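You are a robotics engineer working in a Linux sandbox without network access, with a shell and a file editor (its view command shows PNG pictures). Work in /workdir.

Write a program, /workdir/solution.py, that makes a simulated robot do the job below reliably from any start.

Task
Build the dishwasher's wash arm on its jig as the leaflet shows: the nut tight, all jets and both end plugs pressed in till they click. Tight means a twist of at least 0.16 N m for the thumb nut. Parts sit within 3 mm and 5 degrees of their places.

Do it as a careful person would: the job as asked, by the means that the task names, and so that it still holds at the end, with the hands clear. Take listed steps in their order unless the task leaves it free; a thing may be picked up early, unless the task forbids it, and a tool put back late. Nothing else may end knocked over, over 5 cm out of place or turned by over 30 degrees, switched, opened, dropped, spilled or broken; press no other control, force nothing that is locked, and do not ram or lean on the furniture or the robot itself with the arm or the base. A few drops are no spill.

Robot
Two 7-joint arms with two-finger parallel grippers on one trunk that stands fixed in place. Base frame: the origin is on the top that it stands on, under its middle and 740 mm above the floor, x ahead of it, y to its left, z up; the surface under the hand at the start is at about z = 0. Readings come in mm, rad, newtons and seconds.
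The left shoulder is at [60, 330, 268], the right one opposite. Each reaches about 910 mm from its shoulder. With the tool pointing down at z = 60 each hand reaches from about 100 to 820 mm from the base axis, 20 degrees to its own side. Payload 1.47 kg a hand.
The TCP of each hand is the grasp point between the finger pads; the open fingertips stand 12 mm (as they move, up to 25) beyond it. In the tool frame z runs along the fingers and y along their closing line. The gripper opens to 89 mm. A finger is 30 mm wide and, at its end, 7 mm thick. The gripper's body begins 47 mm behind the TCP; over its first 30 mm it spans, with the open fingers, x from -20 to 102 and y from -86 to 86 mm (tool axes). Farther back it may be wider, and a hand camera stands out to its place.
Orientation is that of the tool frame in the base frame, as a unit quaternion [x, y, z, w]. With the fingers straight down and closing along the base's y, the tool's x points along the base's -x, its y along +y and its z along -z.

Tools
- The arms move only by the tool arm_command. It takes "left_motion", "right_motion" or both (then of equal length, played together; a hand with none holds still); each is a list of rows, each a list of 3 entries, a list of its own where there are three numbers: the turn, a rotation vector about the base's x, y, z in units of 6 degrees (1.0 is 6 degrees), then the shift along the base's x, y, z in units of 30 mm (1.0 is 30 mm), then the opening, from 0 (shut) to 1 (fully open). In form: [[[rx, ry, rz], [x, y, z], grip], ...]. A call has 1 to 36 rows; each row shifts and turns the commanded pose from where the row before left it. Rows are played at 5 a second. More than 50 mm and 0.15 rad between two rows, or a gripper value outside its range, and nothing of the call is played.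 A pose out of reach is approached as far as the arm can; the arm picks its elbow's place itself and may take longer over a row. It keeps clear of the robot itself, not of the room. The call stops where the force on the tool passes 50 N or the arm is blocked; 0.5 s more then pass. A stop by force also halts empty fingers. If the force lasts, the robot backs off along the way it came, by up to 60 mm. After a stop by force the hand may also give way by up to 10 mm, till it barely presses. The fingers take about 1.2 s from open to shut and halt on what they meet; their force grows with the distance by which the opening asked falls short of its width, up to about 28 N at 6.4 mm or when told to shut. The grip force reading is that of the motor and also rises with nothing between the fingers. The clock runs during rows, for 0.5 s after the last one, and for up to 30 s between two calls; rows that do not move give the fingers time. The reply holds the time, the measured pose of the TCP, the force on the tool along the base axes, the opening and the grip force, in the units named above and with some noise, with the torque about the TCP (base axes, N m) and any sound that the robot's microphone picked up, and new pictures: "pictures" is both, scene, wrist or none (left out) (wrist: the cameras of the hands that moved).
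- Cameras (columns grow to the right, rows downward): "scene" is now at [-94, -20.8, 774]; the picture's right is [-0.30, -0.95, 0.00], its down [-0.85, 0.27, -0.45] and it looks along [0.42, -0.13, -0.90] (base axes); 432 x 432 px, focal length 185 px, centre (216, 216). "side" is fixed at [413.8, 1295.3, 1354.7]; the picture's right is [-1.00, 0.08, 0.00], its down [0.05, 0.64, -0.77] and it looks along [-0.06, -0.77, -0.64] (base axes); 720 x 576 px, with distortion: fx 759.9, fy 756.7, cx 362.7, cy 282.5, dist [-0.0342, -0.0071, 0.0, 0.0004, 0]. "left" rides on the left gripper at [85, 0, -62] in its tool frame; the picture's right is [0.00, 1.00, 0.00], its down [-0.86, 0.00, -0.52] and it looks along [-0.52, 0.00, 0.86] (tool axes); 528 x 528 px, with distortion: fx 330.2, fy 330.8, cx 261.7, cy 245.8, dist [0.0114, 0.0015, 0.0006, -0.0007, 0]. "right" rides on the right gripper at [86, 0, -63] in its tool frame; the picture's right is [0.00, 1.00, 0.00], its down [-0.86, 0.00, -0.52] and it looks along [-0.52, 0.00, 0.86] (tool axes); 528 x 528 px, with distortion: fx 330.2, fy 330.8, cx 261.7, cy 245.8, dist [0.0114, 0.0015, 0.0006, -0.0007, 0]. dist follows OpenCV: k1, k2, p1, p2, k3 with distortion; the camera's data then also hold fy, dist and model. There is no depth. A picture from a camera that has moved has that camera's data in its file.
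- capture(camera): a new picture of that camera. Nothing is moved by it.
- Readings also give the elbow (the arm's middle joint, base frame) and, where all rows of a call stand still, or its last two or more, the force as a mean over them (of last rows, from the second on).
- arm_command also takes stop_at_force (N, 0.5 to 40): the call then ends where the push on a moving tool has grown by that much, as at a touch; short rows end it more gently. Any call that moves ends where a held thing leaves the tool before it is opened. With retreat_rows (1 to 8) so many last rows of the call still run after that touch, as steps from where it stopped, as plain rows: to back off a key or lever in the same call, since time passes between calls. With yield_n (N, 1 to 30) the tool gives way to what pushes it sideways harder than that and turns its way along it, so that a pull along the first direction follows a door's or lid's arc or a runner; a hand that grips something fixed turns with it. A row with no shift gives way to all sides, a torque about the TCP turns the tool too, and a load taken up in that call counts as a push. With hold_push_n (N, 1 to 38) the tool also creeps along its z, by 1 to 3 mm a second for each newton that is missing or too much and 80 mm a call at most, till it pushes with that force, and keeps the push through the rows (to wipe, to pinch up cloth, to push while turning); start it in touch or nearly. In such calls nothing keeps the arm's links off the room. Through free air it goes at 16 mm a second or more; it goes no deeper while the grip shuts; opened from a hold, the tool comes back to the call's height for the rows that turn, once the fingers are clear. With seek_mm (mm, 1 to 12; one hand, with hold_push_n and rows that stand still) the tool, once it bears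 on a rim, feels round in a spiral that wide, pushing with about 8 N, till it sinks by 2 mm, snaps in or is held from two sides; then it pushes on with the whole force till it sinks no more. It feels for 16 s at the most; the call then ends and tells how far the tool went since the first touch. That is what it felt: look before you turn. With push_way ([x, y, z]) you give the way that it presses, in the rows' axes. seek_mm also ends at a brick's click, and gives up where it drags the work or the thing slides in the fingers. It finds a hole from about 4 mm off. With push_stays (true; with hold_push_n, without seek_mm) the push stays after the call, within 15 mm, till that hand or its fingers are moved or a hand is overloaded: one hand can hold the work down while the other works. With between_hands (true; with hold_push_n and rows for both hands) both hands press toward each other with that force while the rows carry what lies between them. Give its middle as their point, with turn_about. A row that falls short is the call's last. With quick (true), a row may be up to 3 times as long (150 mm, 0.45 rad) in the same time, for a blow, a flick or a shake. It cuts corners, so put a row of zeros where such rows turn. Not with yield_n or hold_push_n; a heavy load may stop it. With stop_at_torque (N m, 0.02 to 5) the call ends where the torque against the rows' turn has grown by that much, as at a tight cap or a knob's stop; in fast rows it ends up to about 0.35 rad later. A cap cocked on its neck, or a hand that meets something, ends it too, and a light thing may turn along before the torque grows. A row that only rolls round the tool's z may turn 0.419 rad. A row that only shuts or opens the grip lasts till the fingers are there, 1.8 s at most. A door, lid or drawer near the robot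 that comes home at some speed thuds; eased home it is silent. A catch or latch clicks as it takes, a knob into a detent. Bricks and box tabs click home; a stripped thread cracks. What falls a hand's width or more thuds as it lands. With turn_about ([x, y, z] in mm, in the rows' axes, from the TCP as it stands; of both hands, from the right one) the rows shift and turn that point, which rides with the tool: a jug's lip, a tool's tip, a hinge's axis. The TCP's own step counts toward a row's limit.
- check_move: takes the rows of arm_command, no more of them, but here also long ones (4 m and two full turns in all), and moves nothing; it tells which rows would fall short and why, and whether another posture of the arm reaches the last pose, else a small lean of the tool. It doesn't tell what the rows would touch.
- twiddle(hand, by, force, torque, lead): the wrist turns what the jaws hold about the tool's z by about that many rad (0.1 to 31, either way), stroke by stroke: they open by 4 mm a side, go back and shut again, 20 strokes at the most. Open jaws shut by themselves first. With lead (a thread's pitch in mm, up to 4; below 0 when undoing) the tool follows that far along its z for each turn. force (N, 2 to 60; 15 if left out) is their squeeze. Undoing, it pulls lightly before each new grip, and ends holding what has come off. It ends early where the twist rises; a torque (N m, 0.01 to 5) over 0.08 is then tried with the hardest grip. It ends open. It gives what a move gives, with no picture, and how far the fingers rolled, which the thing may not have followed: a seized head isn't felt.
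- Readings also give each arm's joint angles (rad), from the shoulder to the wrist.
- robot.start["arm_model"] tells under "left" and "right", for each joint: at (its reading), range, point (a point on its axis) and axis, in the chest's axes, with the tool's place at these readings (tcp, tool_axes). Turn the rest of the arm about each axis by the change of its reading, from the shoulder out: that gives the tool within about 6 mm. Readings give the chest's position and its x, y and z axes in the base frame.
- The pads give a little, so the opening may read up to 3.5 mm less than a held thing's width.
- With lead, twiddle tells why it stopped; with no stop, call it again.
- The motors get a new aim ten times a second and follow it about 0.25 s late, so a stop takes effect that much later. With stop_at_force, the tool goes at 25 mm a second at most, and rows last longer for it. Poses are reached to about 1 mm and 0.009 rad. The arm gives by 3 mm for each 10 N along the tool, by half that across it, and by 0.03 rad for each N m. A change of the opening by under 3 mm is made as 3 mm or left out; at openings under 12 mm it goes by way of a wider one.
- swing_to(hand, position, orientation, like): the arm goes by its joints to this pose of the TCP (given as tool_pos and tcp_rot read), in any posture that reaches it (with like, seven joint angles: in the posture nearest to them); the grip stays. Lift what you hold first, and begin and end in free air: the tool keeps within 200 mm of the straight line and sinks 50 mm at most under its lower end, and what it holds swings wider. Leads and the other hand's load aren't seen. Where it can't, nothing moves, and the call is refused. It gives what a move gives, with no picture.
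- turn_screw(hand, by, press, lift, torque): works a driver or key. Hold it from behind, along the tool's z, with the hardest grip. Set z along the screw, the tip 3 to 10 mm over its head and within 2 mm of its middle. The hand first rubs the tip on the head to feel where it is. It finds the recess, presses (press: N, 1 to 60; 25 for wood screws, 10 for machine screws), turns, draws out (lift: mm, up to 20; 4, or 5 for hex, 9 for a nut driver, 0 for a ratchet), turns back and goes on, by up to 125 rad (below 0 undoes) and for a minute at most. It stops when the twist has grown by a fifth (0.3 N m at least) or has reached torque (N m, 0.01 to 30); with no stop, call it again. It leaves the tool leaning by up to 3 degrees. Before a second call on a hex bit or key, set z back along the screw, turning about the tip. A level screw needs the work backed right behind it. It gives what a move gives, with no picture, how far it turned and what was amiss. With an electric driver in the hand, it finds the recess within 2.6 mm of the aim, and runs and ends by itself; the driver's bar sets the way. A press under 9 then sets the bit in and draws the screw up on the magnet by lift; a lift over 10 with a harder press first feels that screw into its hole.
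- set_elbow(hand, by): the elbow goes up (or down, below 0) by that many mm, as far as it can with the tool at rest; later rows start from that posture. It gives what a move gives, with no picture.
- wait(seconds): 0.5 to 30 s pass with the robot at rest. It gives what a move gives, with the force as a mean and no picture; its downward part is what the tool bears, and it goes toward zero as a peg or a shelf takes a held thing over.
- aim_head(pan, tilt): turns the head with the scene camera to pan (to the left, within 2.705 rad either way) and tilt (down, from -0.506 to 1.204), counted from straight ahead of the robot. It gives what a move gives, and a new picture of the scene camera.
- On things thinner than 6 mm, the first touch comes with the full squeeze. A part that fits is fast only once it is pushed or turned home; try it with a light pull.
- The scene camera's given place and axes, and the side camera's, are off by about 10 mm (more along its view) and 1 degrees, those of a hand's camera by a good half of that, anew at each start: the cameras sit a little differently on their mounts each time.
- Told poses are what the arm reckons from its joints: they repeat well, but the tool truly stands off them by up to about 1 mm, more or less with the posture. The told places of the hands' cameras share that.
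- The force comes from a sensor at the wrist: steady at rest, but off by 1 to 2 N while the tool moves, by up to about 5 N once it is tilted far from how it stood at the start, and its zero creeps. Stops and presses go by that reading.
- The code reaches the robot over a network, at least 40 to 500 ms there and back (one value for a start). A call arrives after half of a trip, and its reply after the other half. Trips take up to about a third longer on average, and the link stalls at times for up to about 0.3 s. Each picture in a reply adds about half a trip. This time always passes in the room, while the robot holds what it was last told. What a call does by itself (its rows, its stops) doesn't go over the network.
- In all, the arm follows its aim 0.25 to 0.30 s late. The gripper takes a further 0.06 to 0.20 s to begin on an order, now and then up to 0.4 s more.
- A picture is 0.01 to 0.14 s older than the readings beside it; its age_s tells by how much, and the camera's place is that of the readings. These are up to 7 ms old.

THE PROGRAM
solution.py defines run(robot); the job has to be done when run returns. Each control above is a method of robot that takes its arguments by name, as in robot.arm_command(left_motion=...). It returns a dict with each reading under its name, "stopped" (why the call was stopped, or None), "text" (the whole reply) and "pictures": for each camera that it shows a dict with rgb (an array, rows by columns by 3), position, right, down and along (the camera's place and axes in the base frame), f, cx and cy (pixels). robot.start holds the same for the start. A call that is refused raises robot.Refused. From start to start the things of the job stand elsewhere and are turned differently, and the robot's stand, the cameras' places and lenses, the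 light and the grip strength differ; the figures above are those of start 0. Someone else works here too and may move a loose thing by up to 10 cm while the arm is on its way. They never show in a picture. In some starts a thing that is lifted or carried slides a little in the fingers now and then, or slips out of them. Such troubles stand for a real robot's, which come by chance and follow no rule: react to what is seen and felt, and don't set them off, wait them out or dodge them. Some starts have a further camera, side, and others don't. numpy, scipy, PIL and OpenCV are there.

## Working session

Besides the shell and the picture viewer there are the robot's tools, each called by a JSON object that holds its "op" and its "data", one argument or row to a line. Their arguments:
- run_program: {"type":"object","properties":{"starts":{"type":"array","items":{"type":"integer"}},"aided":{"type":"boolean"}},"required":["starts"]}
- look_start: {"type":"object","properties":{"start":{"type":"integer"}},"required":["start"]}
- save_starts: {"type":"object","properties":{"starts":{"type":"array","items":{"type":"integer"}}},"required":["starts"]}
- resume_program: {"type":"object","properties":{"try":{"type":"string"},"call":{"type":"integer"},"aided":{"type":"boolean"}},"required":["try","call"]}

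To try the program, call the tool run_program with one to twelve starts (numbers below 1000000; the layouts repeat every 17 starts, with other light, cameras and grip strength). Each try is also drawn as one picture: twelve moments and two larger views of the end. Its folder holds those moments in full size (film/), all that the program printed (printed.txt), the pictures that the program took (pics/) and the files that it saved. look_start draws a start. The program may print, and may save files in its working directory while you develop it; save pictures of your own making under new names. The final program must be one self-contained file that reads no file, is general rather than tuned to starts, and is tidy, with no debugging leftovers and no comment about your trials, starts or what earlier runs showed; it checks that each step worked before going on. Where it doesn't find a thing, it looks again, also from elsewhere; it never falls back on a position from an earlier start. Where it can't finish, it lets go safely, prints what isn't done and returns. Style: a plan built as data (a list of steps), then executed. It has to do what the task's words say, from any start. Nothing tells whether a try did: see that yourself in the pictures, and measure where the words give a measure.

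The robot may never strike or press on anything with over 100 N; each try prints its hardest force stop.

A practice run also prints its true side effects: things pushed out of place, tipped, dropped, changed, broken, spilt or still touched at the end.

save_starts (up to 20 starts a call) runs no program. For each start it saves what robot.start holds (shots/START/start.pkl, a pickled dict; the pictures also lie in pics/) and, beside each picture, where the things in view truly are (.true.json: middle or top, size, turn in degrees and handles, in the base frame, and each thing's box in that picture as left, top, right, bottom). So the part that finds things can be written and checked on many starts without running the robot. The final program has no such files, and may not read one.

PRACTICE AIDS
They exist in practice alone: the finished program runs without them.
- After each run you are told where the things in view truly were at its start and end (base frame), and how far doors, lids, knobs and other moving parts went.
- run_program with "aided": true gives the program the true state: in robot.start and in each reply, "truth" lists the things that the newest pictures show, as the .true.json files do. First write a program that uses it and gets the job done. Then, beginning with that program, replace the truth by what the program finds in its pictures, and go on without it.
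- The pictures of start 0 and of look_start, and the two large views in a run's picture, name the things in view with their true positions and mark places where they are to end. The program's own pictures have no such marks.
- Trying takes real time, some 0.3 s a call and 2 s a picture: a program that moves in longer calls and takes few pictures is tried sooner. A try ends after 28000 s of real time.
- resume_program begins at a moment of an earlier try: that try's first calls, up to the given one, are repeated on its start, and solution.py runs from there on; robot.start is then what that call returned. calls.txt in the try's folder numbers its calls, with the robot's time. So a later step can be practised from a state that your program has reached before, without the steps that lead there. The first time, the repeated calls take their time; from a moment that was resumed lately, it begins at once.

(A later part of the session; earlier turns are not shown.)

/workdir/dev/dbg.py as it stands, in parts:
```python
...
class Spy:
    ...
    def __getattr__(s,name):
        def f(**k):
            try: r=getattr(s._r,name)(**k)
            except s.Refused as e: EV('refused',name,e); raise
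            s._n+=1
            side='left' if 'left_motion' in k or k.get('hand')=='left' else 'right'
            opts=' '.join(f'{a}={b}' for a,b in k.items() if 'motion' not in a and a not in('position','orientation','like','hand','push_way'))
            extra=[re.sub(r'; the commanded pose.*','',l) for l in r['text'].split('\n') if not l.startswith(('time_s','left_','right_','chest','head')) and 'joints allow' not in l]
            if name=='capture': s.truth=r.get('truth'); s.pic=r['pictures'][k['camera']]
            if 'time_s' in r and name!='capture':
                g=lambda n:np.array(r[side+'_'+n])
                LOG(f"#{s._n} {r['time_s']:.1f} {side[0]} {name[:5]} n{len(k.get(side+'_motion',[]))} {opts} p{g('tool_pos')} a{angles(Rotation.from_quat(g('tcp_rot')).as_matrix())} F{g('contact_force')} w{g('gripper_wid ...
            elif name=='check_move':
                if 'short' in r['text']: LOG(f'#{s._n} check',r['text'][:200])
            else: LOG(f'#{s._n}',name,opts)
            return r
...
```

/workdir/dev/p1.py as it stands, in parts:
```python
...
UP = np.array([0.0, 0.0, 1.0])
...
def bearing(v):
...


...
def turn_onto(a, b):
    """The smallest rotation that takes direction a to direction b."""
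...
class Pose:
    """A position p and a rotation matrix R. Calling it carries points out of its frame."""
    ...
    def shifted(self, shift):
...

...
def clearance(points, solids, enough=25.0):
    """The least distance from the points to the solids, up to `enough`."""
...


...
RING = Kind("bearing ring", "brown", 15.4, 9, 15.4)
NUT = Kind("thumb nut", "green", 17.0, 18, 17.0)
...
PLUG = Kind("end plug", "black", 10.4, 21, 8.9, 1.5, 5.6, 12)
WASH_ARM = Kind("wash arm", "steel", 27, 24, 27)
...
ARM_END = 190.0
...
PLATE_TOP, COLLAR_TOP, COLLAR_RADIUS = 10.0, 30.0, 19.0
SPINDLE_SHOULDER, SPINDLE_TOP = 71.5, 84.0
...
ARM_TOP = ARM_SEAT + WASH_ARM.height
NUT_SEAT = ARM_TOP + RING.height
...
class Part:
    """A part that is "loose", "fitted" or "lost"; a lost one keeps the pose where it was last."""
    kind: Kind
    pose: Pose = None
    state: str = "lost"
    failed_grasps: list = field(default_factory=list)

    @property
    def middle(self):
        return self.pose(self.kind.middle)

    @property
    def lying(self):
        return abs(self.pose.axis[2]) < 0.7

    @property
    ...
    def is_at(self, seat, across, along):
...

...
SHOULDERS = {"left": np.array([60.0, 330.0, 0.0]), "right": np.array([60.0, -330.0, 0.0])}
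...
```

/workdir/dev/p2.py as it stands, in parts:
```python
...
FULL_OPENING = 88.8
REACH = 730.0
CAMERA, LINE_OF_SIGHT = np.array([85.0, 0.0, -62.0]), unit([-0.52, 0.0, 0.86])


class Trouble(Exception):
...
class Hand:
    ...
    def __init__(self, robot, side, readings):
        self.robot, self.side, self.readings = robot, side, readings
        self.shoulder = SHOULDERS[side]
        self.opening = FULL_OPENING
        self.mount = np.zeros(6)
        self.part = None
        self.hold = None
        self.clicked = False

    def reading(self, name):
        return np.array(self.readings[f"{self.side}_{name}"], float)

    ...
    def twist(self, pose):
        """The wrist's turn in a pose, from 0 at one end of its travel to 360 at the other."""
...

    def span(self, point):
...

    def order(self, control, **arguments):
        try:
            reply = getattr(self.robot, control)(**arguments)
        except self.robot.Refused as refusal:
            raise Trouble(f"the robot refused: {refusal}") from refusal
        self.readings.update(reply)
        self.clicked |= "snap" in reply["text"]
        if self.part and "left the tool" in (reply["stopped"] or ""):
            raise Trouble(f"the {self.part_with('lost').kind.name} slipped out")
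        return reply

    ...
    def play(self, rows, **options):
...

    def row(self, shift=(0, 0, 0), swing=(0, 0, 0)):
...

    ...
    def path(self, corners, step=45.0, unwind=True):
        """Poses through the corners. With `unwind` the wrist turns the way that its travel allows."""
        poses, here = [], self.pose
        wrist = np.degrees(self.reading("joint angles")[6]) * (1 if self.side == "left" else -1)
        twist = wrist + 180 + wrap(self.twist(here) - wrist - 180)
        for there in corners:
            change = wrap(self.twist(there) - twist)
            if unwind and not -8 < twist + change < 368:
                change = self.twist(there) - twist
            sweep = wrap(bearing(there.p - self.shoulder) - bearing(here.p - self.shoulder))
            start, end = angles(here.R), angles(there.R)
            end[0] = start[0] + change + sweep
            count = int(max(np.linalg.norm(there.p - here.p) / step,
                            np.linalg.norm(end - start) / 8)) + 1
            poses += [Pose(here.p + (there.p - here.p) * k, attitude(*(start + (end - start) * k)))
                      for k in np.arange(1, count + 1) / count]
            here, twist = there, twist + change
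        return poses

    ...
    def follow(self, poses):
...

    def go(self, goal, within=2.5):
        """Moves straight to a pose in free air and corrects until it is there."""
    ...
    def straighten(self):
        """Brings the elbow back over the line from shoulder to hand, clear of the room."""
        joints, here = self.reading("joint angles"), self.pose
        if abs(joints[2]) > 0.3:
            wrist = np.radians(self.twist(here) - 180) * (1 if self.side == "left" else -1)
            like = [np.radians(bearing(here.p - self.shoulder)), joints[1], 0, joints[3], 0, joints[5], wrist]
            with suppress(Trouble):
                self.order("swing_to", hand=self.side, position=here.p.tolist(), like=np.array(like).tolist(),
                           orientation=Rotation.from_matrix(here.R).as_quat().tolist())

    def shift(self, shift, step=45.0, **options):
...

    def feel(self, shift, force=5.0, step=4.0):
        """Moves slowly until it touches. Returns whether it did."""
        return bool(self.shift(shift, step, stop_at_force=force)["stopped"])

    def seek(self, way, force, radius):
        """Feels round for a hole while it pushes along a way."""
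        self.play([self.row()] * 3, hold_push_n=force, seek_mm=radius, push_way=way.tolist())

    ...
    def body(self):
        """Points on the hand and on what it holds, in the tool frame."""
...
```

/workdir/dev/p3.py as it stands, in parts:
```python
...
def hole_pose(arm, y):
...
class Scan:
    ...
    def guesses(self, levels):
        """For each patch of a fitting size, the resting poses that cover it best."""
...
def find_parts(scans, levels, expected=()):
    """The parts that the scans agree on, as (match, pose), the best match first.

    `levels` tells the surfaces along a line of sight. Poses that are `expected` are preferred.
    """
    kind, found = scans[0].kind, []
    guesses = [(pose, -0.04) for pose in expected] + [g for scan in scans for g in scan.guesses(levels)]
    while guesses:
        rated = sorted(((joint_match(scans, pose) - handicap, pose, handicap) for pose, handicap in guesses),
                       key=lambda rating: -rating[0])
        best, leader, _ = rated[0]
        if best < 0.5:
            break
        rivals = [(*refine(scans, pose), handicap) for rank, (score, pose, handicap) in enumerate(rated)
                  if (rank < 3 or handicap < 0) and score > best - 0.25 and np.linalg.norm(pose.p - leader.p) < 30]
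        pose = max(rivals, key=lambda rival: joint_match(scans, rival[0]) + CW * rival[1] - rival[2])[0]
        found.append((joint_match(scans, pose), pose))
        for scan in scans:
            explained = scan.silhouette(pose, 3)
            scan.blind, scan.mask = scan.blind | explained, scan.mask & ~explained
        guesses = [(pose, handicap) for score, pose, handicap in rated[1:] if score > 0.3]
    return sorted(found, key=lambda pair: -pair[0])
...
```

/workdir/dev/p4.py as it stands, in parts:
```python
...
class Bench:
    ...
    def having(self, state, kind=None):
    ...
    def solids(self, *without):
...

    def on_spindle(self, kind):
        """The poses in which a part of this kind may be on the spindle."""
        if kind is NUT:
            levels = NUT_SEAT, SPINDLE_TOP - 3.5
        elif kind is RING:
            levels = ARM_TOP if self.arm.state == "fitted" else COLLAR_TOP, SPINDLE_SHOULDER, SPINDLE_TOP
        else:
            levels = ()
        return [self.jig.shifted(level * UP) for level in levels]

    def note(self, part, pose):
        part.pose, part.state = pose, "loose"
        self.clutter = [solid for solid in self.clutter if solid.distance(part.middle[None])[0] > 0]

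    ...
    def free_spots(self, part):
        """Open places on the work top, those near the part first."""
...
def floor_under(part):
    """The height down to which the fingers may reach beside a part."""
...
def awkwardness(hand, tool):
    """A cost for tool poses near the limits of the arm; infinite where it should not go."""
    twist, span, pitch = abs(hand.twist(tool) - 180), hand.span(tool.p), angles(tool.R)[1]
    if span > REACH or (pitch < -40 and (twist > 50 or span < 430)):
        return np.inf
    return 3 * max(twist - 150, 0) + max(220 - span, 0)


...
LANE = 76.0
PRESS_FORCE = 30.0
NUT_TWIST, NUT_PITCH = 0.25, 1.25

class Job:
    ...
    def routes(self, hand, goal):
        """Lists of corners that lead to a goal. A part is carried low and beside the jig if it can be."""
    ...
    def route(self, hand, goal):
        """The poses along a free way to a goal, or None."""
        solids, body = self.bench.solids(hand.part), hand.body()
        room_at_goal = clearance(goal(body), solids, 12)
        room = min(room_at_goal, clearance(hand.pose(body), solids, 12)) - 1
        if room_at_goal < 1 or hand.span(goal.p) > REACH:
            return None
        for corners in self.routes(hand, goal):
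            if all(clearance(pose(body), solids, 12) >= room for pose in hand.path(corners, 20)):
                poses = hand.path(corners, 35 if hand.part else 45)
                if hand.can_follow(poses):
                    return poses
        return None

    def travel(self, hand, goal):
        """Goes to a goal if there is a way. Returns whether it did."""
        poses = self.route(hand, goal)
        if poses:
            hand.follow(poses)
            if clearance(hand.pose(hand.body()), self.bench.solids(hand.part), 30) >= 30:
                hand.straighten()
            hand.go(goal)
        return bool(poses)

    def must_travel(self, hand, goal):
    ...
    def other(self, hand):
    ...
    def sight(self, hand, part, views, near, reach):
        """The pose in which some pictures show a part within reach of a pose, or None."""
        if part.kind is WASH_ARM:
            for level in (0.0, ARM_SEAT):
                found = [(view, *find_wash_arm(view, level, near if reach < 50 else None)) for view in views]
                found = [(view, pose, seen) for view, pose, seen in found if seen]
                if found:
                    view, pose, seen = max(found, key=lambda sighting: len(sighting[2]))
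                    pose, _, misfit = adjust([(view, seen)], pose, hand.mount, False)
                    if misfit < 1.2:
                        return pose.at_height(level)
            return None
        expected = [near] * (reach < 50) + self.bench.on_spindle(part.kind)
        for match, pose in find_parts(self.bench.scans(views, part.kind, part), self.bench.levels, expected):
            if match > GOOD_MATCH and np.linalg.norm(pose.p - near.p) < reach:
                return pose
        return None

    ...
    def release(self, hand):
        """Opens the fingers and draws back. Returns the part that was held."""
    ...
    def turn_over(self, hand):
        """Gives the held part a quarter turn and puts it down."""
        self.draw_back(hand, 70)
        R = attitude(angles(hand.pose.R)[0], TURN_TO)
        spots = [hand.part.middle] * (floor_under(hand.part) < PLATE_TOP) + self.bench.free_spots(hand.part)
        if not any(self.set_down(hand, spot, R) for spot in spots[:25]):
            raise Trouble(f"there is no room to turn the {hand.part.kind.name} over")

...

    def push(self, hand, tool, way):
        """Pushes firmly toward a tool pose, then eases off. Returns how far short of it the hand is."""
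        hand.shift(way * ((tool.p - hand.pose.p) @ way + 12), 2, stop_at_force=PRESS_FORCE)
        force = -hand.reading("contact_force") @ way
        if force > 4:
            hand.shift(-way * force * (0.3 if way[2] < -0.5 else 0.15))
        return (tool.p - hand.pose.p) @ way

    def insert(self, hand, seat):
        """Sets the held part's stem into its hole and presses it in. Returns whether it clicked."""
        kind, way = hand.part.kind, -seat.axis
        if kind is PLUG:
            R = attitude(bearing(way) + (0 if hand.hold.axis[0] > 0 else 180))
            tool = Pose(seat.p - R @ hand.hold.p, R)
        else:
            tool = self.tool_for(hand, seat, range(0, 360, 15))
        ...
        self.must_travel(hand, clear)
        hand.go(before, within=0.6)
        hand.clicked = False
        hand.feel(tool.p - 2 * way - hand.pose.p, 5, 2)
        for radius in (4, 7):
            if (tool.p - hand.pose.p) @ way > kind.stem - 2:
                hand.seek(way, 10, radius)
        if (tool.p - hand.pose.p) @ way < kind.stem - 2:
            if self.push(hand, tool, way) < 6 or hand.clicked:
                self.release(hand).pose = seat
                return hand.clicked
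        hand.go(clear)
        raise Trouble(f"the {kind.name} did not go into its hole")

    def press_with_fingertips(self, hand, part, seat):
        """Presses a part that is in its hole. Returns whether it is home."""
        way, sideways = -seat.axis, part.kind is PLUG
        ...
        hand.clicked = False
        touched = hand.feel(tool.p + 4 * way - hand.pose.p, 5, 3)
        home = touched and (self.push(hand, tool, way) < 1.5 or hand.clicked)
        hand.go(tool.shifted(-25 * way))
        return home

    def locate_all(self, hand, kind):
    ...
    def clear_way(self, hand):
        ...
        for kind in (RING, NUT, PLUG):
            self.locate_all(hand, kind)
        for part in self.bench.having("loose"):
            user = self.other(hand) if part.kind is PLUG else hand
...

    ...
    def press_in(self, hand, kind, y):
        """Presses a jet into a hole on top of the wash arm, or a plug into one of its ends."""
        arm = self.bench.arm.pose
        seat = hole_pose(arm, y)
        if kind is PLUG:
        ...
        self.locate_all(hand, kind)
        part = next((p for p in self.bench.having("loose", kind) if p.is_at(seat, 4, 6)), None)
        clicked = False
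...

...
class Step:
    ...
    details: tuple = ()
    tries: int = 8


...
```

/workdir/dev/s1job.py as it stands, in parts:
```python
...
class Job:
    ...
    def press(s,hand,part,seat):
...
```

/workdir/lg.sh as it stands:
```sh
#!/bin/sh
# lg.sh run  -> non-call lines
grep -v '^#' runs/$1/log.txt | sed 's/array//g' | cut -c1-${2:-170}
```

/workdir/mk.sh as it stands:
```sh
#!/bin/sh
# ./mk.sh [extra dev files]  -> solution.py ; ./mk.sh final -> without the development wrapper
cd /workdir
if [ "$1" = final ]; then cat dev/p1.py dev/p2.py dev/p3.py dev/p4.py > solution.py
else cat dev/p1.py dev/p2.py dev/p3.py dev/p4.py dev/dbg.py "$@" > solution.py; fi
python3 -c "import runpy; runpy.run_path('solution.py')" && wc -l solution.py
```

```bash
cd /workdir && python3 - <<'E'
s=open('dev/p2.py').read()
s=s.replace('''REACH = 730.0
''','''REACH = 730.0
SHOULDER_HEIGHT, UPPER_ARM, FOREARM, WRIST_OFFSET, WRIST_TO_TCP = 268.0, 298.0, 351.0, 76.0, 247.0
GIVE = np.array([0.15, 0.15, 0.3])
''')
s=s.replace('''        self.shoulder = SHOULDERS[side]
''','''        self.shoulder, self.outward = SHOULDERS[side], np.sign(SHOULDERS[side][1])
''')
s=s.replace('''    def order(self, control''','''    def strain(self, pose):
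        """Positive where the arm would be folded so far that its elbow leans back into the room."""
        wrist = pose.p - WRIST_TO_TCP * pose.axis - self.shoulder
        out, up = np.linalg.norm(wrist[:2]) - WRIST_OFFSET, wrist[2] - SHOULDER_HEIGHT
        reach = np.hypot(out, up)
        fold = np.arccos(np.clip((UPPER_ARM ** 2 + reach ** 2 - FOREARM ** 2) / (2 * UPPER_ARM * reach), -1, 1))
        lean = -UPPER_ARM * np.cos(np.arctan2(up, out) + fold)
        return max(lean - np.interp(bearing(wrist) * self.outward, [10, 30], [135, 200]), 148 - reach)

    @property
    def elbow_out(self):
        """How far the elbow sticks out sideways while it is not ahead of the shoulder."""
        x, y, _ = self.reading("elbow") - self.shoulder
        return y * self.outward - max(x, 0)

    def order(self, control''')
s=s.replace('''wrist = np.degrees(self.reading("joint angles")[6]) * (1 if self.side == "left" else -1)''','''wrist = np.degrees(self.reading("joint angles")[6]) * self.outward''')
s=s.replace('''wrist = np.radians(self.twist(here) - 180) * (1 if self.side == "left" else -1)''','''wrist = np.radians(self.twist(here) - 180) * self.outward''')
s=s.replace('''    def seek(self, way, force, radius):''','''    def press(self, goal, way, rim=np.inf):
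        """Pushes toward a pose in growing steps, straight and without side load, until it clicks.

        Gives up early if it is held up farther off than `rim`. Returns how far short it stays.
        """
        give = goal.R @ np.diag(GIVE) @ goal.R.T
        for _ in range(14):
            force, gap = self.reading("contact_force") - self.rest_force, (goal.p - self.pose.p) @ way
            push = -force @ way
            if self.clicked or gap < -6 or push > (12 if gap > rim else PRESS_FORCE):
                break
            swing = Rotation.from_matrix(goal.R @ self.pose.R.T).as_rotvec(degrees=True)
            step = give @ (min(12, PRESS_FORCE + 4 - push) * way + 0.7 * (force + push * way))
            if self.play([self.row(step, 0.7 * swing)])["stopped"]:
                break
        self.shift(give @ (self.reading("contact_force") - self.rest_force))
        return gap

    def seek(self, way, force, radius):''')
s=s.replace('''        self.clicked = False

    def reading''','''        self.clicked = False
        self.rest_force = np.zeros(3)

    def reading''')
s=s.replace('''        """Moves slowly until it touches. Returns whether it did."""
''','''        """Moves slowly out of free air until it touches. Returns whether it did."""
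        self.clicked, self.rest_force = False, self.reading("contact_force")
''')
s=s.replace("GIVE = np.array([0.15, 0.15, 0.3])\n","GIVE = np.array([0.15, 0.15, 0.3])\nPRESS_FORCE = 33.0\n")
open('dev/p2.py','w').write(s)

s=open('dev/p4.py').read()
s=s.replace("PRESS_FORCE = 30.0\n","")
s=s.replace('''    if span > REACH or (pitch < -40 and (twist > 50 or span < 430)):
        return np.inf
    return 3 * max(twist - 150, 0) + max(220 - span, 0)
''','''    if span > REACH or max(hand.strain(tool), hand.strain(tool.shifted(50 * UP))) > 0:
        return np.inf
    return np.inf if pitch < -40 and (twist > 50 or span < 430) else 3 * max(twist - 150, 0)
''')
s=s.replace('''        if room_at_goal < 1 or hand.span(goal.p) > REACH:
            return None
        for corners in self.routes(hand, goal):
            if all(clearance(pose(body), solids, 12) >= room for pose in hand.path(corners, 20)):
''','''        strain = max(hand.strain(hand.pose), 0) + 1
        if room_at_goal < 1 or hand.span(goal.p) > REACH or hand.strain(goal) > 0:
            return None
        for corners in self.routes(hand, goal):
            if all(hand.strain(pose) < strain and clearance(pose(body), solids, 12) >= room
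                   for pose in hand.path(corners, 20)):
''')
s=s.replace('''        if poses:
            hand.follow(poses)
            if clearance(hand.pose(hand.body()), self.bench.solids(hand.part), 30) >= 30:
                hand.straighten()
            hand.go(goal)
        return bool(poses)
''','''        if not poses:
            return False
        while poses:
            folded = [k for k, pose in enumerate(poses) if hand.strain(pose) > -70]
            count = max(folded[0], 4) if folded else len(poses)
            hand.follow(poses[:count])
            poses = poses[count:]
            if hand.elbow_out > 90 or clearance(hand.pose(hand.body()), self.bench.solids(hand.part), 30) >= 30:
                hand.straighten()
        hand.go(goal)
        return True
''')
a=s.index("    def push(self, hand, tool, way):"); b=s.index("    def insert(self, hand, seat):")
s=s[:a]+s[b:]
a=s.index("        hand.clicked = False\n        hand.feel(tool.p - 2 * way"); b=s.index("        hand.go(clear)\n")
s=s[:a]+'''        hand.feel(tool.p - 2 * way - hand.pose.p, 5, 2)
        for radius in (4, 7, None):
            if hand.press(tool, way, rim=kind.stem - 4) < kind.stem - 4 or hand.clicked:
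                self.release(hand).pose = seat
                return hand.clicked
            if radius:
                hand.seek(way, 10, radius)
'''+s[b:]
a=s.index("        hand.clicked = False\n        touched"); b=s.index("        return home\n")
s=s[:a]+'''        touched = hand.feel(tool.p + 4 * way - hand.pose.p, 5, 3)
        home = touched and (hand.press(tool, way) < 1 or hand.clicked)
        hand.go(tool.shifted(-25 * way))
'''+s[b:]
s=s.replace('''        spots = [hand.part.middle] * (floor_under(hand.part) < PLATE_TOP) + self.bench.free_spots(hand.part)
''','''        spots = self.bench.free_spots(hand.part)
''')
s=s.replace('''        expected = [near] * (reach < 50) + self.bench.on_spindle(part.kind)
''','''        expected = [near] + self.bench.on_spindle(part.kind)
''')
s=s.replace("    tries: int = 8","    tries: int = 15")
open('dev/p4.py','w').write(s)

s=open('dev/p3.py').read()
s=s.replace('''    guesses = [(pose, -0.04) for pose in expected] + [g for scan in scans for g in scan.guesses(levels)]
''','''    guesses = [(pose, -0.05) for pose in expected]
    for pose, handicap in itertools.chain(*(scan.guesses(levels) for scan in scans)):
        alike = any(np.linalg.norm(pose.p - other.p) < 20 and pose.axis @ other.axis > 0.85 for other in expected)
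        guesses.append((pose, -0.05 if alike else handicap))
''')
open('dev/p3.py','w').write(s)
E
python3 dev/t5.py '016*' 0.5; python3 dev/t5.py '016*' 1.0 | tail -1
```

```text
016_start32/v045.pkl [ 0.86 -0.59 -2.79 -2.84  0.86 -0.59 -2.79 -2.84]
30 median [0.87 0.43 0.44 0.5  0.87 0.43 0.44 0.5 ] min match 0.6726415094339623
30 median [0.87 0.43 0.44 0.5  0.87 0.43 0.44 0.49] min match 0.6726415094339623
```

```bash
cd /workdir && python3 - <<'E'
s=open('dev/p3.py').read()
s=s.replace("CW * rival[1]","0.7 * rival[1]").replace("CW=0.5\n","")
open('dev/p3.py','w').write(s)
s=open('dev/p4.py').read()
a=s.index("    def on_spindle(self, kind):"); b=s.index("    def note(self, part, pose):")
s=s[:a]+'''    def seat(self, kind, y):
        """The place of a jet on top of the wash arm, or of a plug in one of its ends."""
        if kind is PLUG:
            return self.arm.pose * Pose([0, y, WASH_ARM.height / 2], turn_onto(UP, [0, np.sign(y), 0]))
        return hole_pose(self.arm.pose, y)

    def perches(self, kind):
        """The poses in which a part of this kind may be on the spindle or in an end of the wash arm."""
        mounted = self.arm.state == "fitted"
        if kind is PLUG:
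            return [self.seat(kind, end * (ARM_END + gap)) for end in (-1, 1) for gap in (0, 7) if mounted]
        levels = {NUT: (NUT_SEAT, SPINDLE_TOP - 3.5),
                  RING: (ARM_TOP if mounted else COLLAR_TOP, SPINDLE_SHOULDER, SPINDLE_TOP)}
        return [self.jig.shifted(level * UP) for level in levels.get(kind, ())]

'''+s[b:]
s=s.replace("expected = [near] + self.bench.on_spindle(part.kind)","expected = [near] * (reach < 50) + self.bench.perches(part.kind)")
a=s.index("        arm = self.bench.arm.pose\n        seat = hole_pose(arm, y)"); b=s.index("        self.locate_all(hand, kind)\n        part = next((p for p in self.bench.having(\"loose\", kind) if p.is_at(seat, 4, 6))")
s=s[:a]+"        seat = self.bench.seat(kind, y)\n"+s[b:]
s=s.replace("p.is_at(seat, 4, 6)","p.is_at(seat, 5, 10)")
s=s.replace('''        home = touched and (hand.press(tool, way) < 1 or hand.clicked)
        hand.go(tool.shifted(-25 * way))
        return home
''','''        if touched and hand.press(tool, way) < 1.5:
            part.pressed_home += 1
        hand.go(tool.shifted(-25 * way))
        return hand.clicked or part.pressed_home >= 3
''')
s=s.replace('''"""Presses a part that is in its hole. Returns whether it is home."""''','''"""Presses a part that is in its hole. Returns whether it clicked, or stays home when pressed again."""''')
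open('dev/p4.py','w').write(s)
s=open('dev/p1.py').read()
s=s.replace("    failed_grasps: list = field(default_factory=list)\n","    failed_grasps: list = field(default_factory=list)\n    pressed_home: int = 0\n")
open('dev/p1.py','w').write(s)
s=open('dev/dbg.py').read()
s=s.replace(''' j{g('joint angles')}"''',''' j{g('joint angles')} e{g('elbow').round()}"''')
open('dev/dbg.py','w').write(s)
E
sed -i 's/s\/ j\\\[\[^]\]\*\\\]\/\/;/s\/ j\\[[^]]*\\]\/\/; s\/ e\\[[^]]*\\]\/\/;/' lc.sh; cat lc.sh; ./mk.sh
```

```text
#!/bin/sh
# lc.sh RUN PATTERN N [width] -> N lines of the log from the pattern on, condensed
grep -m1 -A$3 "$2" runs/$1/log.txt | sed 's/ j\[[^]]*\]//; s/ e\[[^]]*\]//; s/stopped in row/S/; s/(\(right\|left\) hand): the force on the tool changed by as much as was asked//; s/ arm_c//; s/hardest.*so far: [0-9]*//; s/stop_at_force/saf/; s/  */ /g' | cut -c1-${4:-150}
1753 solution.py
```

{"op": "run_program", "data": {
  "starts": [27,29,34,35,36,37,38,39],
  "aided": true
}}

```text
start 27: the program ran to its end; ended at 762 s after 437 calls; force stops 0; side effects: none; picture: runs/017_start27/film.png
truly, at the start (base frame, mm): wash arm middle [213.0, -230.0, 12.0], turned -93.0 degrees; bearing ring middle [170.0, 29.0, 5.0], turned -56.0 degrees; bearing ring middle [277.0, 16.0, 5.0], turned -149.0 degrees; blue jet middle [249.0, -468.0, 19.0], turned -90.0 degrees; blue jet middle [293.0, -512.0, 19.0], turned -90.0 degrees; blue jet middle [337.0, -468.0, 19.0], turned -90.0 degrees; blue jet middle [337.0, -512.0, 19.0], turned -90.0 degrees; blue jet middle [381.0, -468.0, 19.0], turned -90.0 degrees; blue jet middle [249.0, -512.0, 19.0], turned -90.0 degrees; orange jet middle [293.0, -468.0, 19.0], turned -90.0 degrees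; orange jet middle [381.0, -512.0, 19.0], turned -90.0 degrees; end plug middle [426.0, 75.0, 10.0], turned -100.0 degrees; end plug middle [493.0, 64.0, 10.0], turned -92.0 degrees; thumb nut middle [233.0, 81.0, 9.0], turned 56.0 degrees; wash arm leaflet middle [539.0, -221.0, 133.0], turned -90.0 degrees
truly, at the end (base frame, mm): wash arm middle [330.0, -199.0, 51.0], turned -90.0 degrees; bearing ring middle [330.0, -200.0, 68.0], turned -55.0 degrees; blue jet middle [330.0, -276.0, 66.0], turned -89.0 degrees; blue jet middle [330.0, -241.0, 66.0], turned -29.0 degrees; blue jet middle [331.0, -311.0, 66.0], turned -89.0 degrees; orange jet middle [329.0, -47.0, 66.0], turned -89.0 degrees; orange jet middle [331.0, -351.0, 66.0], turned -90.0 degrees; end plug middle [329.0, -5.0, 51.0], turned -180.0 degrees; end plug middle [331.0, -395.0, 51.0], turned 0.0 degrees; thumb nut middle [330.0, -200.0, 82.0], turned 57.0 degrees; pan support middle [345.0, 300.0, 31.0], turned -70.0 degrees; spill ring middle [345.0, 459.0, 9.0], turned -90.0 degrees; wash arm leaflet middle [539.0, -221.0, 133.0], turned -90.0 degrees; small burner head middle [178.0, 390.0, 13.0], turned 75.0 degrees; large burner cap middle [178.0, 480.0, 8.0], turned -90.0 degrees
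The wash arm is built.

start 29: the program ran to its end; ended at 684 s after 407 calls; force stops 0; side effects: none; picture: runs/017_start29/film.png
truly, at the start (base frame, mm): wash arm middle [246.0, -266.0, 12.0], turned 101.0 degrees; bearing ring middle [73.0, -106.0, 5.0], turned 88.0 degrees; bearing ring middle [436.0, 1.0, 5.0], turned 66.0 degrees; blue jet middle [299.0, -518.0, 19.0], turned -90.0 degrees; blue jet middle [343.0, -562.0, 19.0], turned -90.0 degrees; blue jet middle [387.0, -518.0, 19.0], turned -90.0 degrees; blue jet middle [387.0, -562.0, 19.0], turned -90.0 degrees; blue jet middle [431.0, -518.0, 19.0], turned -90.0 degrees; blue jet middle [299.0, -562.0, 19.0], turned -90.0 degrees; orange jet middle [343.0, -518.0, 19.0], turned -90.0 degrees; orange jet middle [431.0, -562.0, 19.0], turned -90.0 degrees; end plug middle [363.0, -42.0, 10.0], turned -123.0 degrees; end plug middle [460.0, 86.0, 10.0], turned -86.0 degrees; thumb nut middle [451.0, -122.0, 9.0], turned -125.0 degrees; wash arm leaflet middle [604.0, -248.0, 133.0], turned -86.0 degrees; pan support middle [395.0, 250.0, 31.0], turned -70.0 degrees
truly, at the end (base frame, mm): wash arm middle [380.0, -249.0, 51.0], turned 90.0 degrees; bearing ring middle [380.0, -250.0, 68.0], turned 119.0 degrees; bearing ring middle [380.0, -250.0, 35.0], turned 65.0 degrees; blue jet middle [380.0, -207.0, 66.0], turned 1.0 degrees; blue jet middle [381.0, -326.0, 66.0], turned -89.0 degrees; blue jet middle [379.0, -137.0, 66.0], turned -180.0 degrees; blue jet middle [380.0, -291.0, 66.0], turned -29.0 degrees; blue jet middle [381.0, -361.0, 66.0], turned -89.0 degrees; orange jet middle [379.0, -97.0, 66.0], turned -90.0 degrees; orange jet middle [381.0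, -401.0, 66.0], turned -89.0 degrees; end plug middle [379.0, -55.0, 51.0], turned -180.0 degrees; end plug middle [381.0, -444.0, 51.0], turned 0.0 degrees; thumb nut middle [380.0, -250.0, 82.0], turned -46.0 degrees; spill ring middle [395.0, 409.0, 9.0], turned -90.0 degrees; pan support middle [395.0, 250.0, 31.0], turned -70.0 degrees; large burner cap middle [228.0, 430.0, 8.0], turned -90.0 degrees
upper ring: the fingers missed the bearing ring
upper ring: the bearing ring is not where it was
The wash arm is built.

start 34: the program ran to its end; ended at 817 s after 447 calls; force stops 0; side effects: none; picture: runs/017_start34/film.png
truly, at the start (base frame, mm): wash arm middle [241.0, -221.0, 12.0], turned -88.0 degrees; bearing ring middle [242.0, 63.0, 5.0], turned 36.0 degrees; bearing ring middle [147.0, 42.0, 5.0], turned -150.0 degrees; blue jet middle [249.0, -468.0, 19.0], turned -90.0 degrees; blue jet middle [293.0, -512.0, 19.0], turned -90.0 degrees; blue jet middle [337.0, -468.0, 19.0], turned -90.0 degrees; blue jet middle [337.0, -512.0, 19.0], turned -90.0 degrees; blue jet middle [381.0, -468.0, 19.0], turned -90.0 degrees; blue jet middle [249.0, -512.0, 19.0], turned -90.0 degrees; orange jet middle [293.0, -468.0, 19.0], turned -90.0 degrees; orange jet middle [381.0, -512.0, 19.0], turned -90.0 degrees; end plug middle [447.0, 33.0, 10.0], turned -94.0 degrees; end plug middle [495.0, 150.0, 10.0], turned -85.0 degrees; thumb nut middle [434.0, -157.0, 9.0], turned -172.0 degrees; wash arm leaflet middle [582.0, -138.0, 133.0], turned -90.0 degrees
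truly, at the end (base frame, mm): wash arm middle [330.0, -199.0, 51.0], turned -90.0 degrees; bearing ring middle [330.0, -200.0, 35.0], turned 36.0 degrees; bearing ring middle [330.0, -200.0, 68.0], turned -128.0 degrees; blue jet middle [330.0, -157.0, 66.0], turned -21.0 degrees; blue jet middle [330.0, -276.0, 66.0], turned -89.0 degrees; blue jet middle [329.0, -87.0, 66.0], turned -179.0 degrees; blue jet middle [330.0, -241.0, 66.0], turned -29.0 degrees; blue jet middle [330.0, -122.0, 66.0], turned -89.0 degrees; blue jet middle [330.0, -311.0, 66.0], turned -89.0 degrees; orange jet middle [331.0, -351.0, 66.0], turned -89.0 degrees; end plug middle [329.0, -5.0, 51.0], turned -179.0 degrees; end plug middle [331.0, -395.0, 51.0], turned 0.0 degrees; thumb nut middle [330.0, -200.0, 82.0], turned -119.0 degrees; pan support middle [345.0, 300.0, 31.0], turned -70.0 degrees; spill ring middle [345.0, 459.0, 9.0], turned -90.0 degrees; small burner head middle [178.0, 390.0, 13.0], turned 75.0 degrees
The wash arm is built.

start 35: the program ran to its end; ended at 2240 s after 1602 calls; force stops 0; side effects: none; picture: runs/017_start35/film.png
truly, at the start (base frame, mm): wash arm middle [214.0, -205.0, 12.0], turned -74.0 degrees; bearing ring middle [288.0, 26.0, 5.0], turned -147.0 degrees; bearing ring middle [105.0, 27.0, 5.0], turned -138.0 degrees; blue jet middle [299.0, -468.0, 19.0], turned -90.0 degrees; blue jet middle [343.0, -512.0, 19.0], turned -90.0 degrees; blue jet middle [387.0, -468.0, 19.0], turned -90.0 degrees; blue jet middle [387.0, -512.0, 19.0], turned -90.0 degrees; blue jet middle [431.0, -468.0, 19.0], turned -90.0 degrees; blue jet middle [299.0, -512.0, 19.0], turned -90.0 degrees; orange jet middle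 [343.0, -468.0, 19.0], turned -90.0 degrees; orange jet middle [431.0, -512.0, 19.0], turned -90.0 degrees; end plug middle [439.0, 21.0, 10.0], turned -114.0 degrees; end plug middle [470.0, 100.0, 10.0], turned -95.0 degrees; thumb nut middle [463.0, -62.0, 9.0], turned 79.0 degrees; wash arm leaflet middle [614.0, -91.0, 133.0], turned -87.0 degrees; pan support middle [395.0, 300.0, 31.0], turned -70.0 degrees
truly, at the end (base frame, mm): wash arm middle [380.0, -200.0, 51.0], turned -90.0 degrees; bearing ring middle [379.0, -200.0, 35.0], turned -156.0 degrees; bearing ring middle [380.0, -200.0, 68.0], turned 132.0 degrees; blue jet middle [280.0, 80.0, 8.0], turned -29.0 degrees; blue jet middle [343.0, -512.0, 19.0], turned -90.0 degrees; blue jet middle [379.0, -88.0, 66.0], turned -179.0 degrees; blue jet middle [387.0, -512.0, 19.0], turned -90.0 degrees; blue jet middle [379.0, -123.0, 66.0], turned -90.0 degrees; blue jet middle [299.0, -512.0, 19.0], turned -90.0 degrees; orange jet middle [343.0, -468.0, 19.0], turned -90.0 degrees; orange jet middle [431.0, -512.0, 19.0], turned -90.0 degrees; end plug middle [380.0, 60.0, 10.0], turned -129.0 degrees; end plug middle [470.0, 100.0, 10.0], turned -95.0 degrees; thumb nut middle [380.0, -200.0, 82.0], turned 141.0 degrees; pan support middle [395.0, 300.0, 31.0], turned -70.0 degrees; spill ring middle [395.0, 459.0, 9.0], turned -90.0 degrees
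blue jet at 42 mm: the blue jet slipped out
blue jet at 42 mm: the blue jet has moved
blue jet at 42 mm: the blue jet has moved
blue jet at 42 mm: the blue jet has moved
blue jet at 42 mm: no blue jet could be picked up
blue jet at 42 mm: no blue jet could be picked up
blue jet at 42 mm: no blue jet could be picked up
blue jet at 42 mm: no blue jet could be picked up
blue jet at 42 mm: no blue jet could be picked up
blue jet at 42 mm: no blue jet could be picked up
blue jet at 42 mm: no blue jet could be picked up
blue jet at 42 mm: no blue jet could be picked up
blue jet at 42 mm: no blue jet could be picked up
blue jet at 42 mm: no blue jet could be picked up
blue jet at 42 mm: no blue jet could be picked up
Not done: blue jet at 42 mm, blue jet at -42 mm, blue jet at -77 mm, blue jet at -112 mm, orange jet at 152 mm, orange jet at -152 mm, end plug at 190 mm, end plug at -190 mm

start 36: the program ran to its end; ended at 805 s after 492 calls; force stops 0; side effects: none; picture: runs/017_start36/film.png
truly, at the start (base frame, mm): wash arm middle [206.0, -242.0, 12.0], turned 85.0 degrees; bearing ring middle [394.0, 52.0, 5.0], turned 98.0 degrees; bearing ring middle [214.0, 38.0, 5.0], turned -173.0 degrees; blue jet middle [299.0, -518.0, 19.0], turned -90.0 degrees; blue jet middle [343.0, -562.0, 19.0], turned -90.0 degrees; blue jet middle [387.0, -518.0, 19.0], turned -90.0 degrees; blue jet middle [387.0, -562.0, 19.0], turned -90.0 degrees; blue jet middle [431.0, -518.0, 19.0], turned -90.0 degrees; blue jet middle [299.0, -562.0, 19.0], turned -90.0 degrees; orange jet middle [343.0, -518.0, 19.0], turned -90.0 degrees; orange jet middle [431.0, -562.0, 19.0], turned -90.0 degrees; end plug middle [535.0, -31.0, 10.0], turned -146.0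 degrees; end plug middle [445.0, 15.0, 10.0], turned -99.0 degrees; thumb nut middle [292.0, -71.0, 9.0], turned -148.0 degrees; pan support middle [395.0, 250.0, 31.0], turned -70.0 degrees; wash arm leaflet middle [586.0, -311.0, 133.0], turned -92.0 degrees
truly, at the end (base frame, mm): wash arm middle [380.0, -249.0, 51.0], turned 90.0 degrees; bearing ring middle [380.0, -250.0, 35.0], turned 72.0 degrees; bearing ring middle [380.0, -250.0, 68.0], turned -163.0 degrees; blue jet middle [380.0, -207.0, 66.0], turned 1.0 degrees; blue jet middle [380.0, -326.0, 66.0], turned -89.0 degrees; blue jet middle [379.0, -137.0, 66.0], turned -179.0 degrees; blue jet middle [380.0, -291.0, 66.0], turned -29.0 degrees; blue jet middle [381.0, -361.0, 66.0], turned -73.0 degrees; orange jet middle [379.0, -97.0, 66.0], turned -89.0 degrees; orange jet middle [381.0, -401.0, 66.0], turned -89.0 degrees; end plug middle [379.0, -55.0, 51.0], turned -180.0 degrees; end plug middle [381.0, -445.0, 51.0], turned 0.0 degrees; thumb nut middle [380.0, -250.0, 82.0], turned 176.0 degrees; spill ring middle [395.0, 409.0, 9.0], turned -90.0 degrees; wash arm leaflet middle [586.0, -311.0, 133.0], turned -92.0 degrees; pan support middle [395.0, 250.0, 31.0], turned -70.0 degrees
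lower ring: the bearing ring slipped out
end plug at 190 mm: the fingers missed the end plug
end plug at -190 mm: the end plug slipped out
The wash arm is built.

start 37: the program ran to its end; ended at 814 s after 479 calls; force stops 0; side effects: none; picture: runs/017_start37/film.png
truly, at the start (base frame, mm): wash arm middle [185.0, -208.0, 12.0], turned -92.0 degrees; bearing ring middle [384.0, -34.0, 5.0], turned -64.0 degrees; bearing ring middle [195.0, 75.0, 5.0], turned -50.0 degrees; blue jet middle [249.0, -468.0, 19.0], turned -90.0 degrees; blue jet middle [293.0, -512.0, 19.0], turned -90.0 degrees; blue jet middle [337.0, -468.0, 19.0], turned -90.0 degrees; blue jet middle [337.0, -512.0, 19.0], turned -90.0 degrees; blue jet middle [381.0, -468.0, 19.0], turned -90.0 degrees; blue jet middle [249.0, -512.0, 19.0], turned -90.0 degrees; orange jet middle [293.0, -468.0, 19.0], turned -90.0 degrees; orange jet middle [381.0, -512.0, 19.0], turned -90.0 degrees; end plug middle [273.0, -52.0, 10.0], turned -88.0 degrees; end plug middle [346.0, 171.0, 10.0], turned -48.0 degrees; thumb nut middle [481.0, 129.0, 9.0], turned -20.0 degrees; wash arm leaflet middle [545.0, -186.0, 133.0], turned -87.0 degrees
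truly, at the end (base frame, mm): wash arm middle [330.0, -199.0, 51.0], turned -90.0 degrees; bearing ring middle [330.0, -200.0, 35.0], turned -19.0 degrees; bearing ring middle [330.0, -200.0, 68.0], turned -51.0 degrees; blue jet middle [330.0, -157.0, 66.0], turned 1.0 degrees; blue jet middle [330.0, -276.0, 66.0], turned -89.0 degrees; blue jet middle [329.0, -87.0, 66.0], turned 180.0 degrees; blue jet middle [330.0, -241.0, 66.0], turned -29.0 degrees; blue jet middle [329.0, -122.0, 66.0], turned -90.0 degrees; blue jet middle [330.0, -311.0, 66.0], turned -89.0 degrees; orange jet middle [329.0, -47.0, 66.0], turned -103.0 degrees; orange jet middle [330.0, -351.0, 66.0], turned -90.0 degrees; end plug middle [329.0, -5.0, 51.0], turned 180.0 degrees; end plug middle [330.0, -394.0, 51.0], turned 0.0 degrees; thumb nut middle [330.0, -200.0, 82.0], turned -16.0 degrees; pan support middle [345.0, 300.0, 31.0], turned -70.0 degrees; spill ring middle [345.0, 459.0, 9.0], turned -90.0 degrees
wash arm: the left hand found no free way
thumb nut: the fingers missed the thumb nut
thumb nut: the thumb nut is not where it was
The wash arm is built.

start 38: the program ran to its end; ended at 922 s after 479 calls; force stops 0; side effects: none; picture: runs/017_start38/film.png
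truly, at the start (base frame, mm): wash arm middle [227.0, -214.0, 12.0], turned -93.0 degrees; bearing ring middle [132.0, -15.0, 5.0], turned 121.0 degrees; bearing ring middle [325.0, 42.0, 5.0], turned 10.0 degrees; blue jet middle [249.0, -468.0, 19.0], turned -90.0 degrees; blue jet middle [293.0, -512.0, 19.0], turned -90.0 degrees; blue jet middle [337.0, -468.0, 19.0], turned -90.0 degrees; blue jet middle [337.0, -512.0, 19.0], turned -90.0 degrees; blue jet middle [381.0, -468.0, 19.0], turned -90.0 degrees; blue jet middle [249.0, -512.0, 19.0], turned -90.0 degrees; orange jet middle [293.0, -468.0, 19.0], turned -90.0 degrees; orange jet middle [381.0, -512.0, 19.0], turned -90.0 degrees; end plug middle [473.0, 90.0, 10.0], turned -85.0 degrees; end plug middle [402.0, 176.0, 10.0], turned -103.0 degrees; thumb nut middle [425.0, -139.0, 9.0], turned -126.0 degrees; wash arm leaflet middle [571.0, -198.0, 133.0], turned -92.0 degrees
truly, at the end (base frame, mm): wash arm middle [330.0, -199.0, 51.0], turned -90.0 degrees; bearing ring middle [330.0, -199.0, 68.0], turned 172.0 degrees; bearing ring middle [330.0, -200.0, 35.0], turned 11.0 degrees; blue jet middle [330.0, -157.0, 66.0], turned 1.0 degrees; blue jet middle [330.0, -276.0, 66.0], turned -89.0 degrees; blue jet middle [329.0, -87.0, 66.0], turned -179.0 degrees; blue jet middle [330.0, -241.0, 66.0], turned -28.0 degrees; blue jet middle [330.0, -122.0, 66.0], turned -89.0 degrees; blue jet middle [331.0, -311.0, 66.0], turned -89.0 degrees; orange jet middle [329.0, -47.0, 66.0], turned -89.0 degrees; orange jet middle [331.0, -351.0, 66.0], turned -89.0 degrees; end plug middle [329.0, -5.0, 51.0], turned -180.0 degrees; end plug middle [331.0, -395.0, 51.0], turned 1.0 degrees; thumb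 nut middle [330.0, -200.0, 82.0], turned -46.0 degrees; pan support middle [345.0, 300.0, 31.0], turned -70.0 degrees; spill ring middle [345.0, 459.0, 9.0], turned -90.0 degrees
clear the way for the wash arm: the end plug has moved
end plug at -190 mm: the end plug has moved
The wash arm is built.

start 39: the program ran to its end; ended at 248 s after 180 calls; force stops 0; side effects: none; picture: runs/017_start39/film.png
truly, at the start (base frame, mm): wash arm middle [251.0, -231.0, 12.0], turned -79.0 degrees; bearing ring middle [336.0, 19.0, 5.0], turned -25.0 degrees; bearing ring middle [191.0, 56.0, 5.0], turned -73.0 degrees; blue jet middle [299.0, -468.0, 19.0], turned -90.0 degrees; blue jet middle [343.0, -512.0, 19.0], turned -90.0 degrees; blue jet middle [387.0, -468.0, 19.0], turned -90.0 degrees; blue jet middle [387.0, -512.0, 19.0], turned -90.0 degrees; blue jet middle [431.0, -468.0, 19.0], turned -90.0 degrees; blue jet middle [299.0, -512.0, 19.0], turned -90.0 degrees; orange jet middle [343.0, -468.0, 19.0], turned -90.0 degrees; orange jet middle [431.0, -512.0, 19.0], turned -90.0 degrees; end plug middle [452.0, 64.0, 10.0], turned -134.0 degrees; end plug middle [456.0, 130.0, 10.0], turned -55.0 degrees; thumb nut middle [323.0, 85.0, 9.0], turned 98.0 degrees; wash arm leaflet middle [590.0, -267.0, 133.0], turned -80.0 degrees; pan support middle [395.0, 300.0, 31.0], turned -70.0 degrees
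truly, at the end (base frame, mm): wash arm middle [251.0, -231.0, 12.0], turned -79.0 degrees; bearing ring middle [380.0, -200.0, 35.0], turned -62.0 degrees; bearing ring middle [191.0, 56.0, 5.0], turned -73.0 degrees; blue jet middle [299.0, -468.0, 19.0], turned -90.0 degrees; blue jet middle [343.0, -512.0, 19.0], turned -90.0 degrees; blue jet middle [387.0, -468.0, 19.0], turned -90.0 degrees; blue jet middle [387.0, -512.0, 19.0], turned -90.0 degrees; blue jet middle [431.0, -468.0, 19.0], turned -90.0 degrees; blue jet middle [299.0, -512.0, 19.0], turned -90.0 degrees; orange jet middle [343.0, -468.0, 19.0], turned -90.0 degrees; orange jet middle [431.0, -512.0, 19.0], turned -90.0 degrees; end plug middle [452.0, 64.0, 10.0], turned -134.0 degrees; end plug middle [456.0, 130.0, 10.0], turned -55.0 degrees; thumb nut middle [323.0, 85.0, 9.0], turned 98.0 degrees; pan support middle [395.0, 300.0, 31.0], turned -70.0 degrees; spill ring middle [395.0, 459.0, 9.0], turned -90.0 degrees
lower ring: the left hand found no free way
lower ring: the bearing ring is not where it was
lower ring: a bearing ring is nowhere to be seen
Not done: lower ring, wash arm, upper ring, thumb nut, measure the wash arm's holes, find the jets, blue jet at 112 mm, blue jet at 77 mm, blue jet at 42 mm, blue jet at -42 mm, blue jet at -77 mm, blue jet at -112 mm, orange jet at 152 mm, orange jet at -152 mm, end plug at 190 mm, end plug at -190 mm
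```

```bash
cd /workdir; ./lg.sh 017_start39 | head -24; ./lc.sh 017_start39 "== lower ring" 14 220; ./lc.sh 017_start37 "== wash arm" 18 220
```

```text
== raise the hands cpu 0
== look over the work top cpu 0
adjust [9, 9, 9, 8, 9, 7] [ 250.9 -231.    -0.3] 10.74 [ 0.11  2.42  5.81  0.1  -0.63 -0.37] 0.23
found bearing ring 9 0.93[191.4  56.6   0. ] 0.91[336.1  19.2   0. ]
found thumb nut 9 0.90[324.   85.9   0. ]
found end plug 9 0.82[460.5 132.5  10.4] 0.81[455.4  61.   10.4]
jig [ 380.1 -200.3    0. ] -0.13 clutter [(([ 315.1, -465.3]), 54), (([398. , 310.5]), 90)]
== clear the way for the wash arm cpu 5
== lower ring cpu 7
found bearing ring 1 0.96[335.6  19.1   0. ]
sight bearing ring [335.6  19.1   0. ] ax[0. 0. 1.] d[-0.6 -0.1  0. ] err[-0.4  0.1 -0.5] tilt0 yaw-25.0
!! lower ring: the left hand found no free way
found bearing ring 1 0.97[279.6  19.6   0. ]
sight bearing ring [279.6  19.6   0. ] ax[0. 0. 1.] d[ 0.  0. -0.] err[ 0.6 -0.4 -0.5] tilt0 yaw-16.0
found bearing ring 1
sight bearing ring None
!! lower ring: the bearing ring is not where it was
found bearing ring 1
sight bearing ring None
found bearing ring 1
sight bearing ring None
found bearing ring 1
sight bearing ring None
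found bearing ring 1
== lower ring cpu 7
#45 56.4 l n9 p[336.2 19.1 118.5] a[90.2 0.1 0.1] F[ 0.2 -0.2 0. ] w44.4
#46 58.6 l swing n0 p[336.6 18.5 119.5] a[90.3 0.1 0.2] F[ 0.5 -0.1 -0.3] w44.4
#47 capture camera=left
found bearing ring 1 0.96[335.6 19.1 0. ]
sight bearing ring [335.6 19.1 0. ] ax[0. 0. 1.] d[-0.6 -0.1 0. ] err[-0.4 0.1 -0.5] tilt0 yaw-25.0
#48 60.1 l n3 p[335.1 20. 54.2] a[89.8 0. -0.2] F[ 0.5 -0.4 0.1] w44.4
#49 61.0 l n2 p[335.4 19.2 54. ] a[89.8 0. -0.2] F[0.5 0. 0.4] w44.4
#50 62.0 l n2 p[335.1 19.2 55.2] a[89.8 0. -0.2] F[0.5 0.1 0.2] w44.4
#51 64.4 l n9 saf=6 p[336.2 19.3 26.9] a[89.8 0. -0.2] F[0.2 0. 0. ] w44.4
#52 66.0 l n3 p[336.4 19.4 26.9] a[89.8 0.2 0.2] F[ 0.4 -0.1 -0.2] w31.2
#53 67.2 l n3 p[336.9 19. 72.6] a[89.8 0.2 0.2] F[ 0.7 -0.1 -0.4] w31.2
!! lower ring: the left hand found no free way
#54 68.3 l n2 p[336.9 19.1 73.6] a[89.8 0.2 0.2] F[ 0.6 -0.1 -0.6] w31.2
#56 71.3 l n6 p[279.8 20.2 52. ] a[90. -0. -0.2] F[ 0.2 -0.2 -0.2] w31.2
== wash arm cpu 8
#61 91.6 l n7 p[ 185. -207.7 116.7] a[87.8 0.1 -0.1] F[ 0.4 -0.1 0.1] w67.5
#62 93.0 l swing n0 p[ 185.3 -207.7 117.1] a[87.8 -0.1 -0.2] F[ 0.2 -0.2 0.2] w67.5
#63 capture camera=left
adjust [7] [ 184.8 -207.5 -0. ] -2.48 [-4.58 -1.47 0.69 0.57 0.04 0.02] 0.55
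sight wash arm [ 184.8 -207.5 0. ] ax[0. 0. 1.] d[ 0.3 -0.1 0. ] err[-0.2 0.5 0. ] tilt0 yaw-92.0
#64 94.7 l n3 p[ 183.8 -207.1 52.7] a[87.3 0.1 0.2] F[ 0.4 -0.1 0.2] w67.5
#65 95.8 l n2 p[ 185.1 -207.4 53. ] a[87.4 0.2 0.3] F[ 0.2 -0.1 0.1] w67.5
#66 98.1 l n8 saf=6 p[ 184.8 -207.9 24.7] a[87.7 0.2 0. ] F[ 0.3 -0.1 0. ] w67.5
#67 99.8 l n3 p[ 184.6 -208. 24.9] a[87.7 0.2 0. ] F[ 0.2 -0.3 0. ] w54.0
#68 101.1 l n3 p[ 184.9 -207.6 71.4] a[87.7 0.2 0. ] F[ 0.6 0.1 -3.4] w54.0
#69 check left hand would fall short: row 3 (row 3: the arm would meet the other arm; short by 20.0 mm and 0.0 rad; another posture of the arm reaches the last pose)
#70 check left hand would fall short: row 3 (row 3: the arm would meet the other arm; short by 20.0 mm and 0.0 rad; another posture of the arm reaches the last pose)
#71 check left hand would fall short: row 3, 4, 5 (row 3: the arm would meet the other arm; short by 30.0 mm and 0.0 rad; another posture of the arm reaches the last pose)
#72 check left hand would fall short: row 3, 4, 5 (row 3: the arm would meet the other arm; short by 30.0 mm and 0.0 rad; another posture of the arm reaches the last pose)
#73 check left hand would fall short: row 2, 3, 4, 5, 6, 7, 8 (row 2: the arm would meet the other arm; short by 8.0 mm and 0.0 rad; another posture of the arm reaches the last pose)
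#74 check left hand would fall short: row 2, 3, 4, 5, 6, 7, 8 (row 2: the arm would meet the other arm; short by 8.0 mm and 0.0 rad; another posture of the arm reaches the last pose)
!! wash arm: the left hand found no free way
#75 103.9 l n2 p[ 184.5 -207.5 71.4] a[87.7 0.2 0. ] F[ 0.3 -0.1 -3.3] w54.0
```

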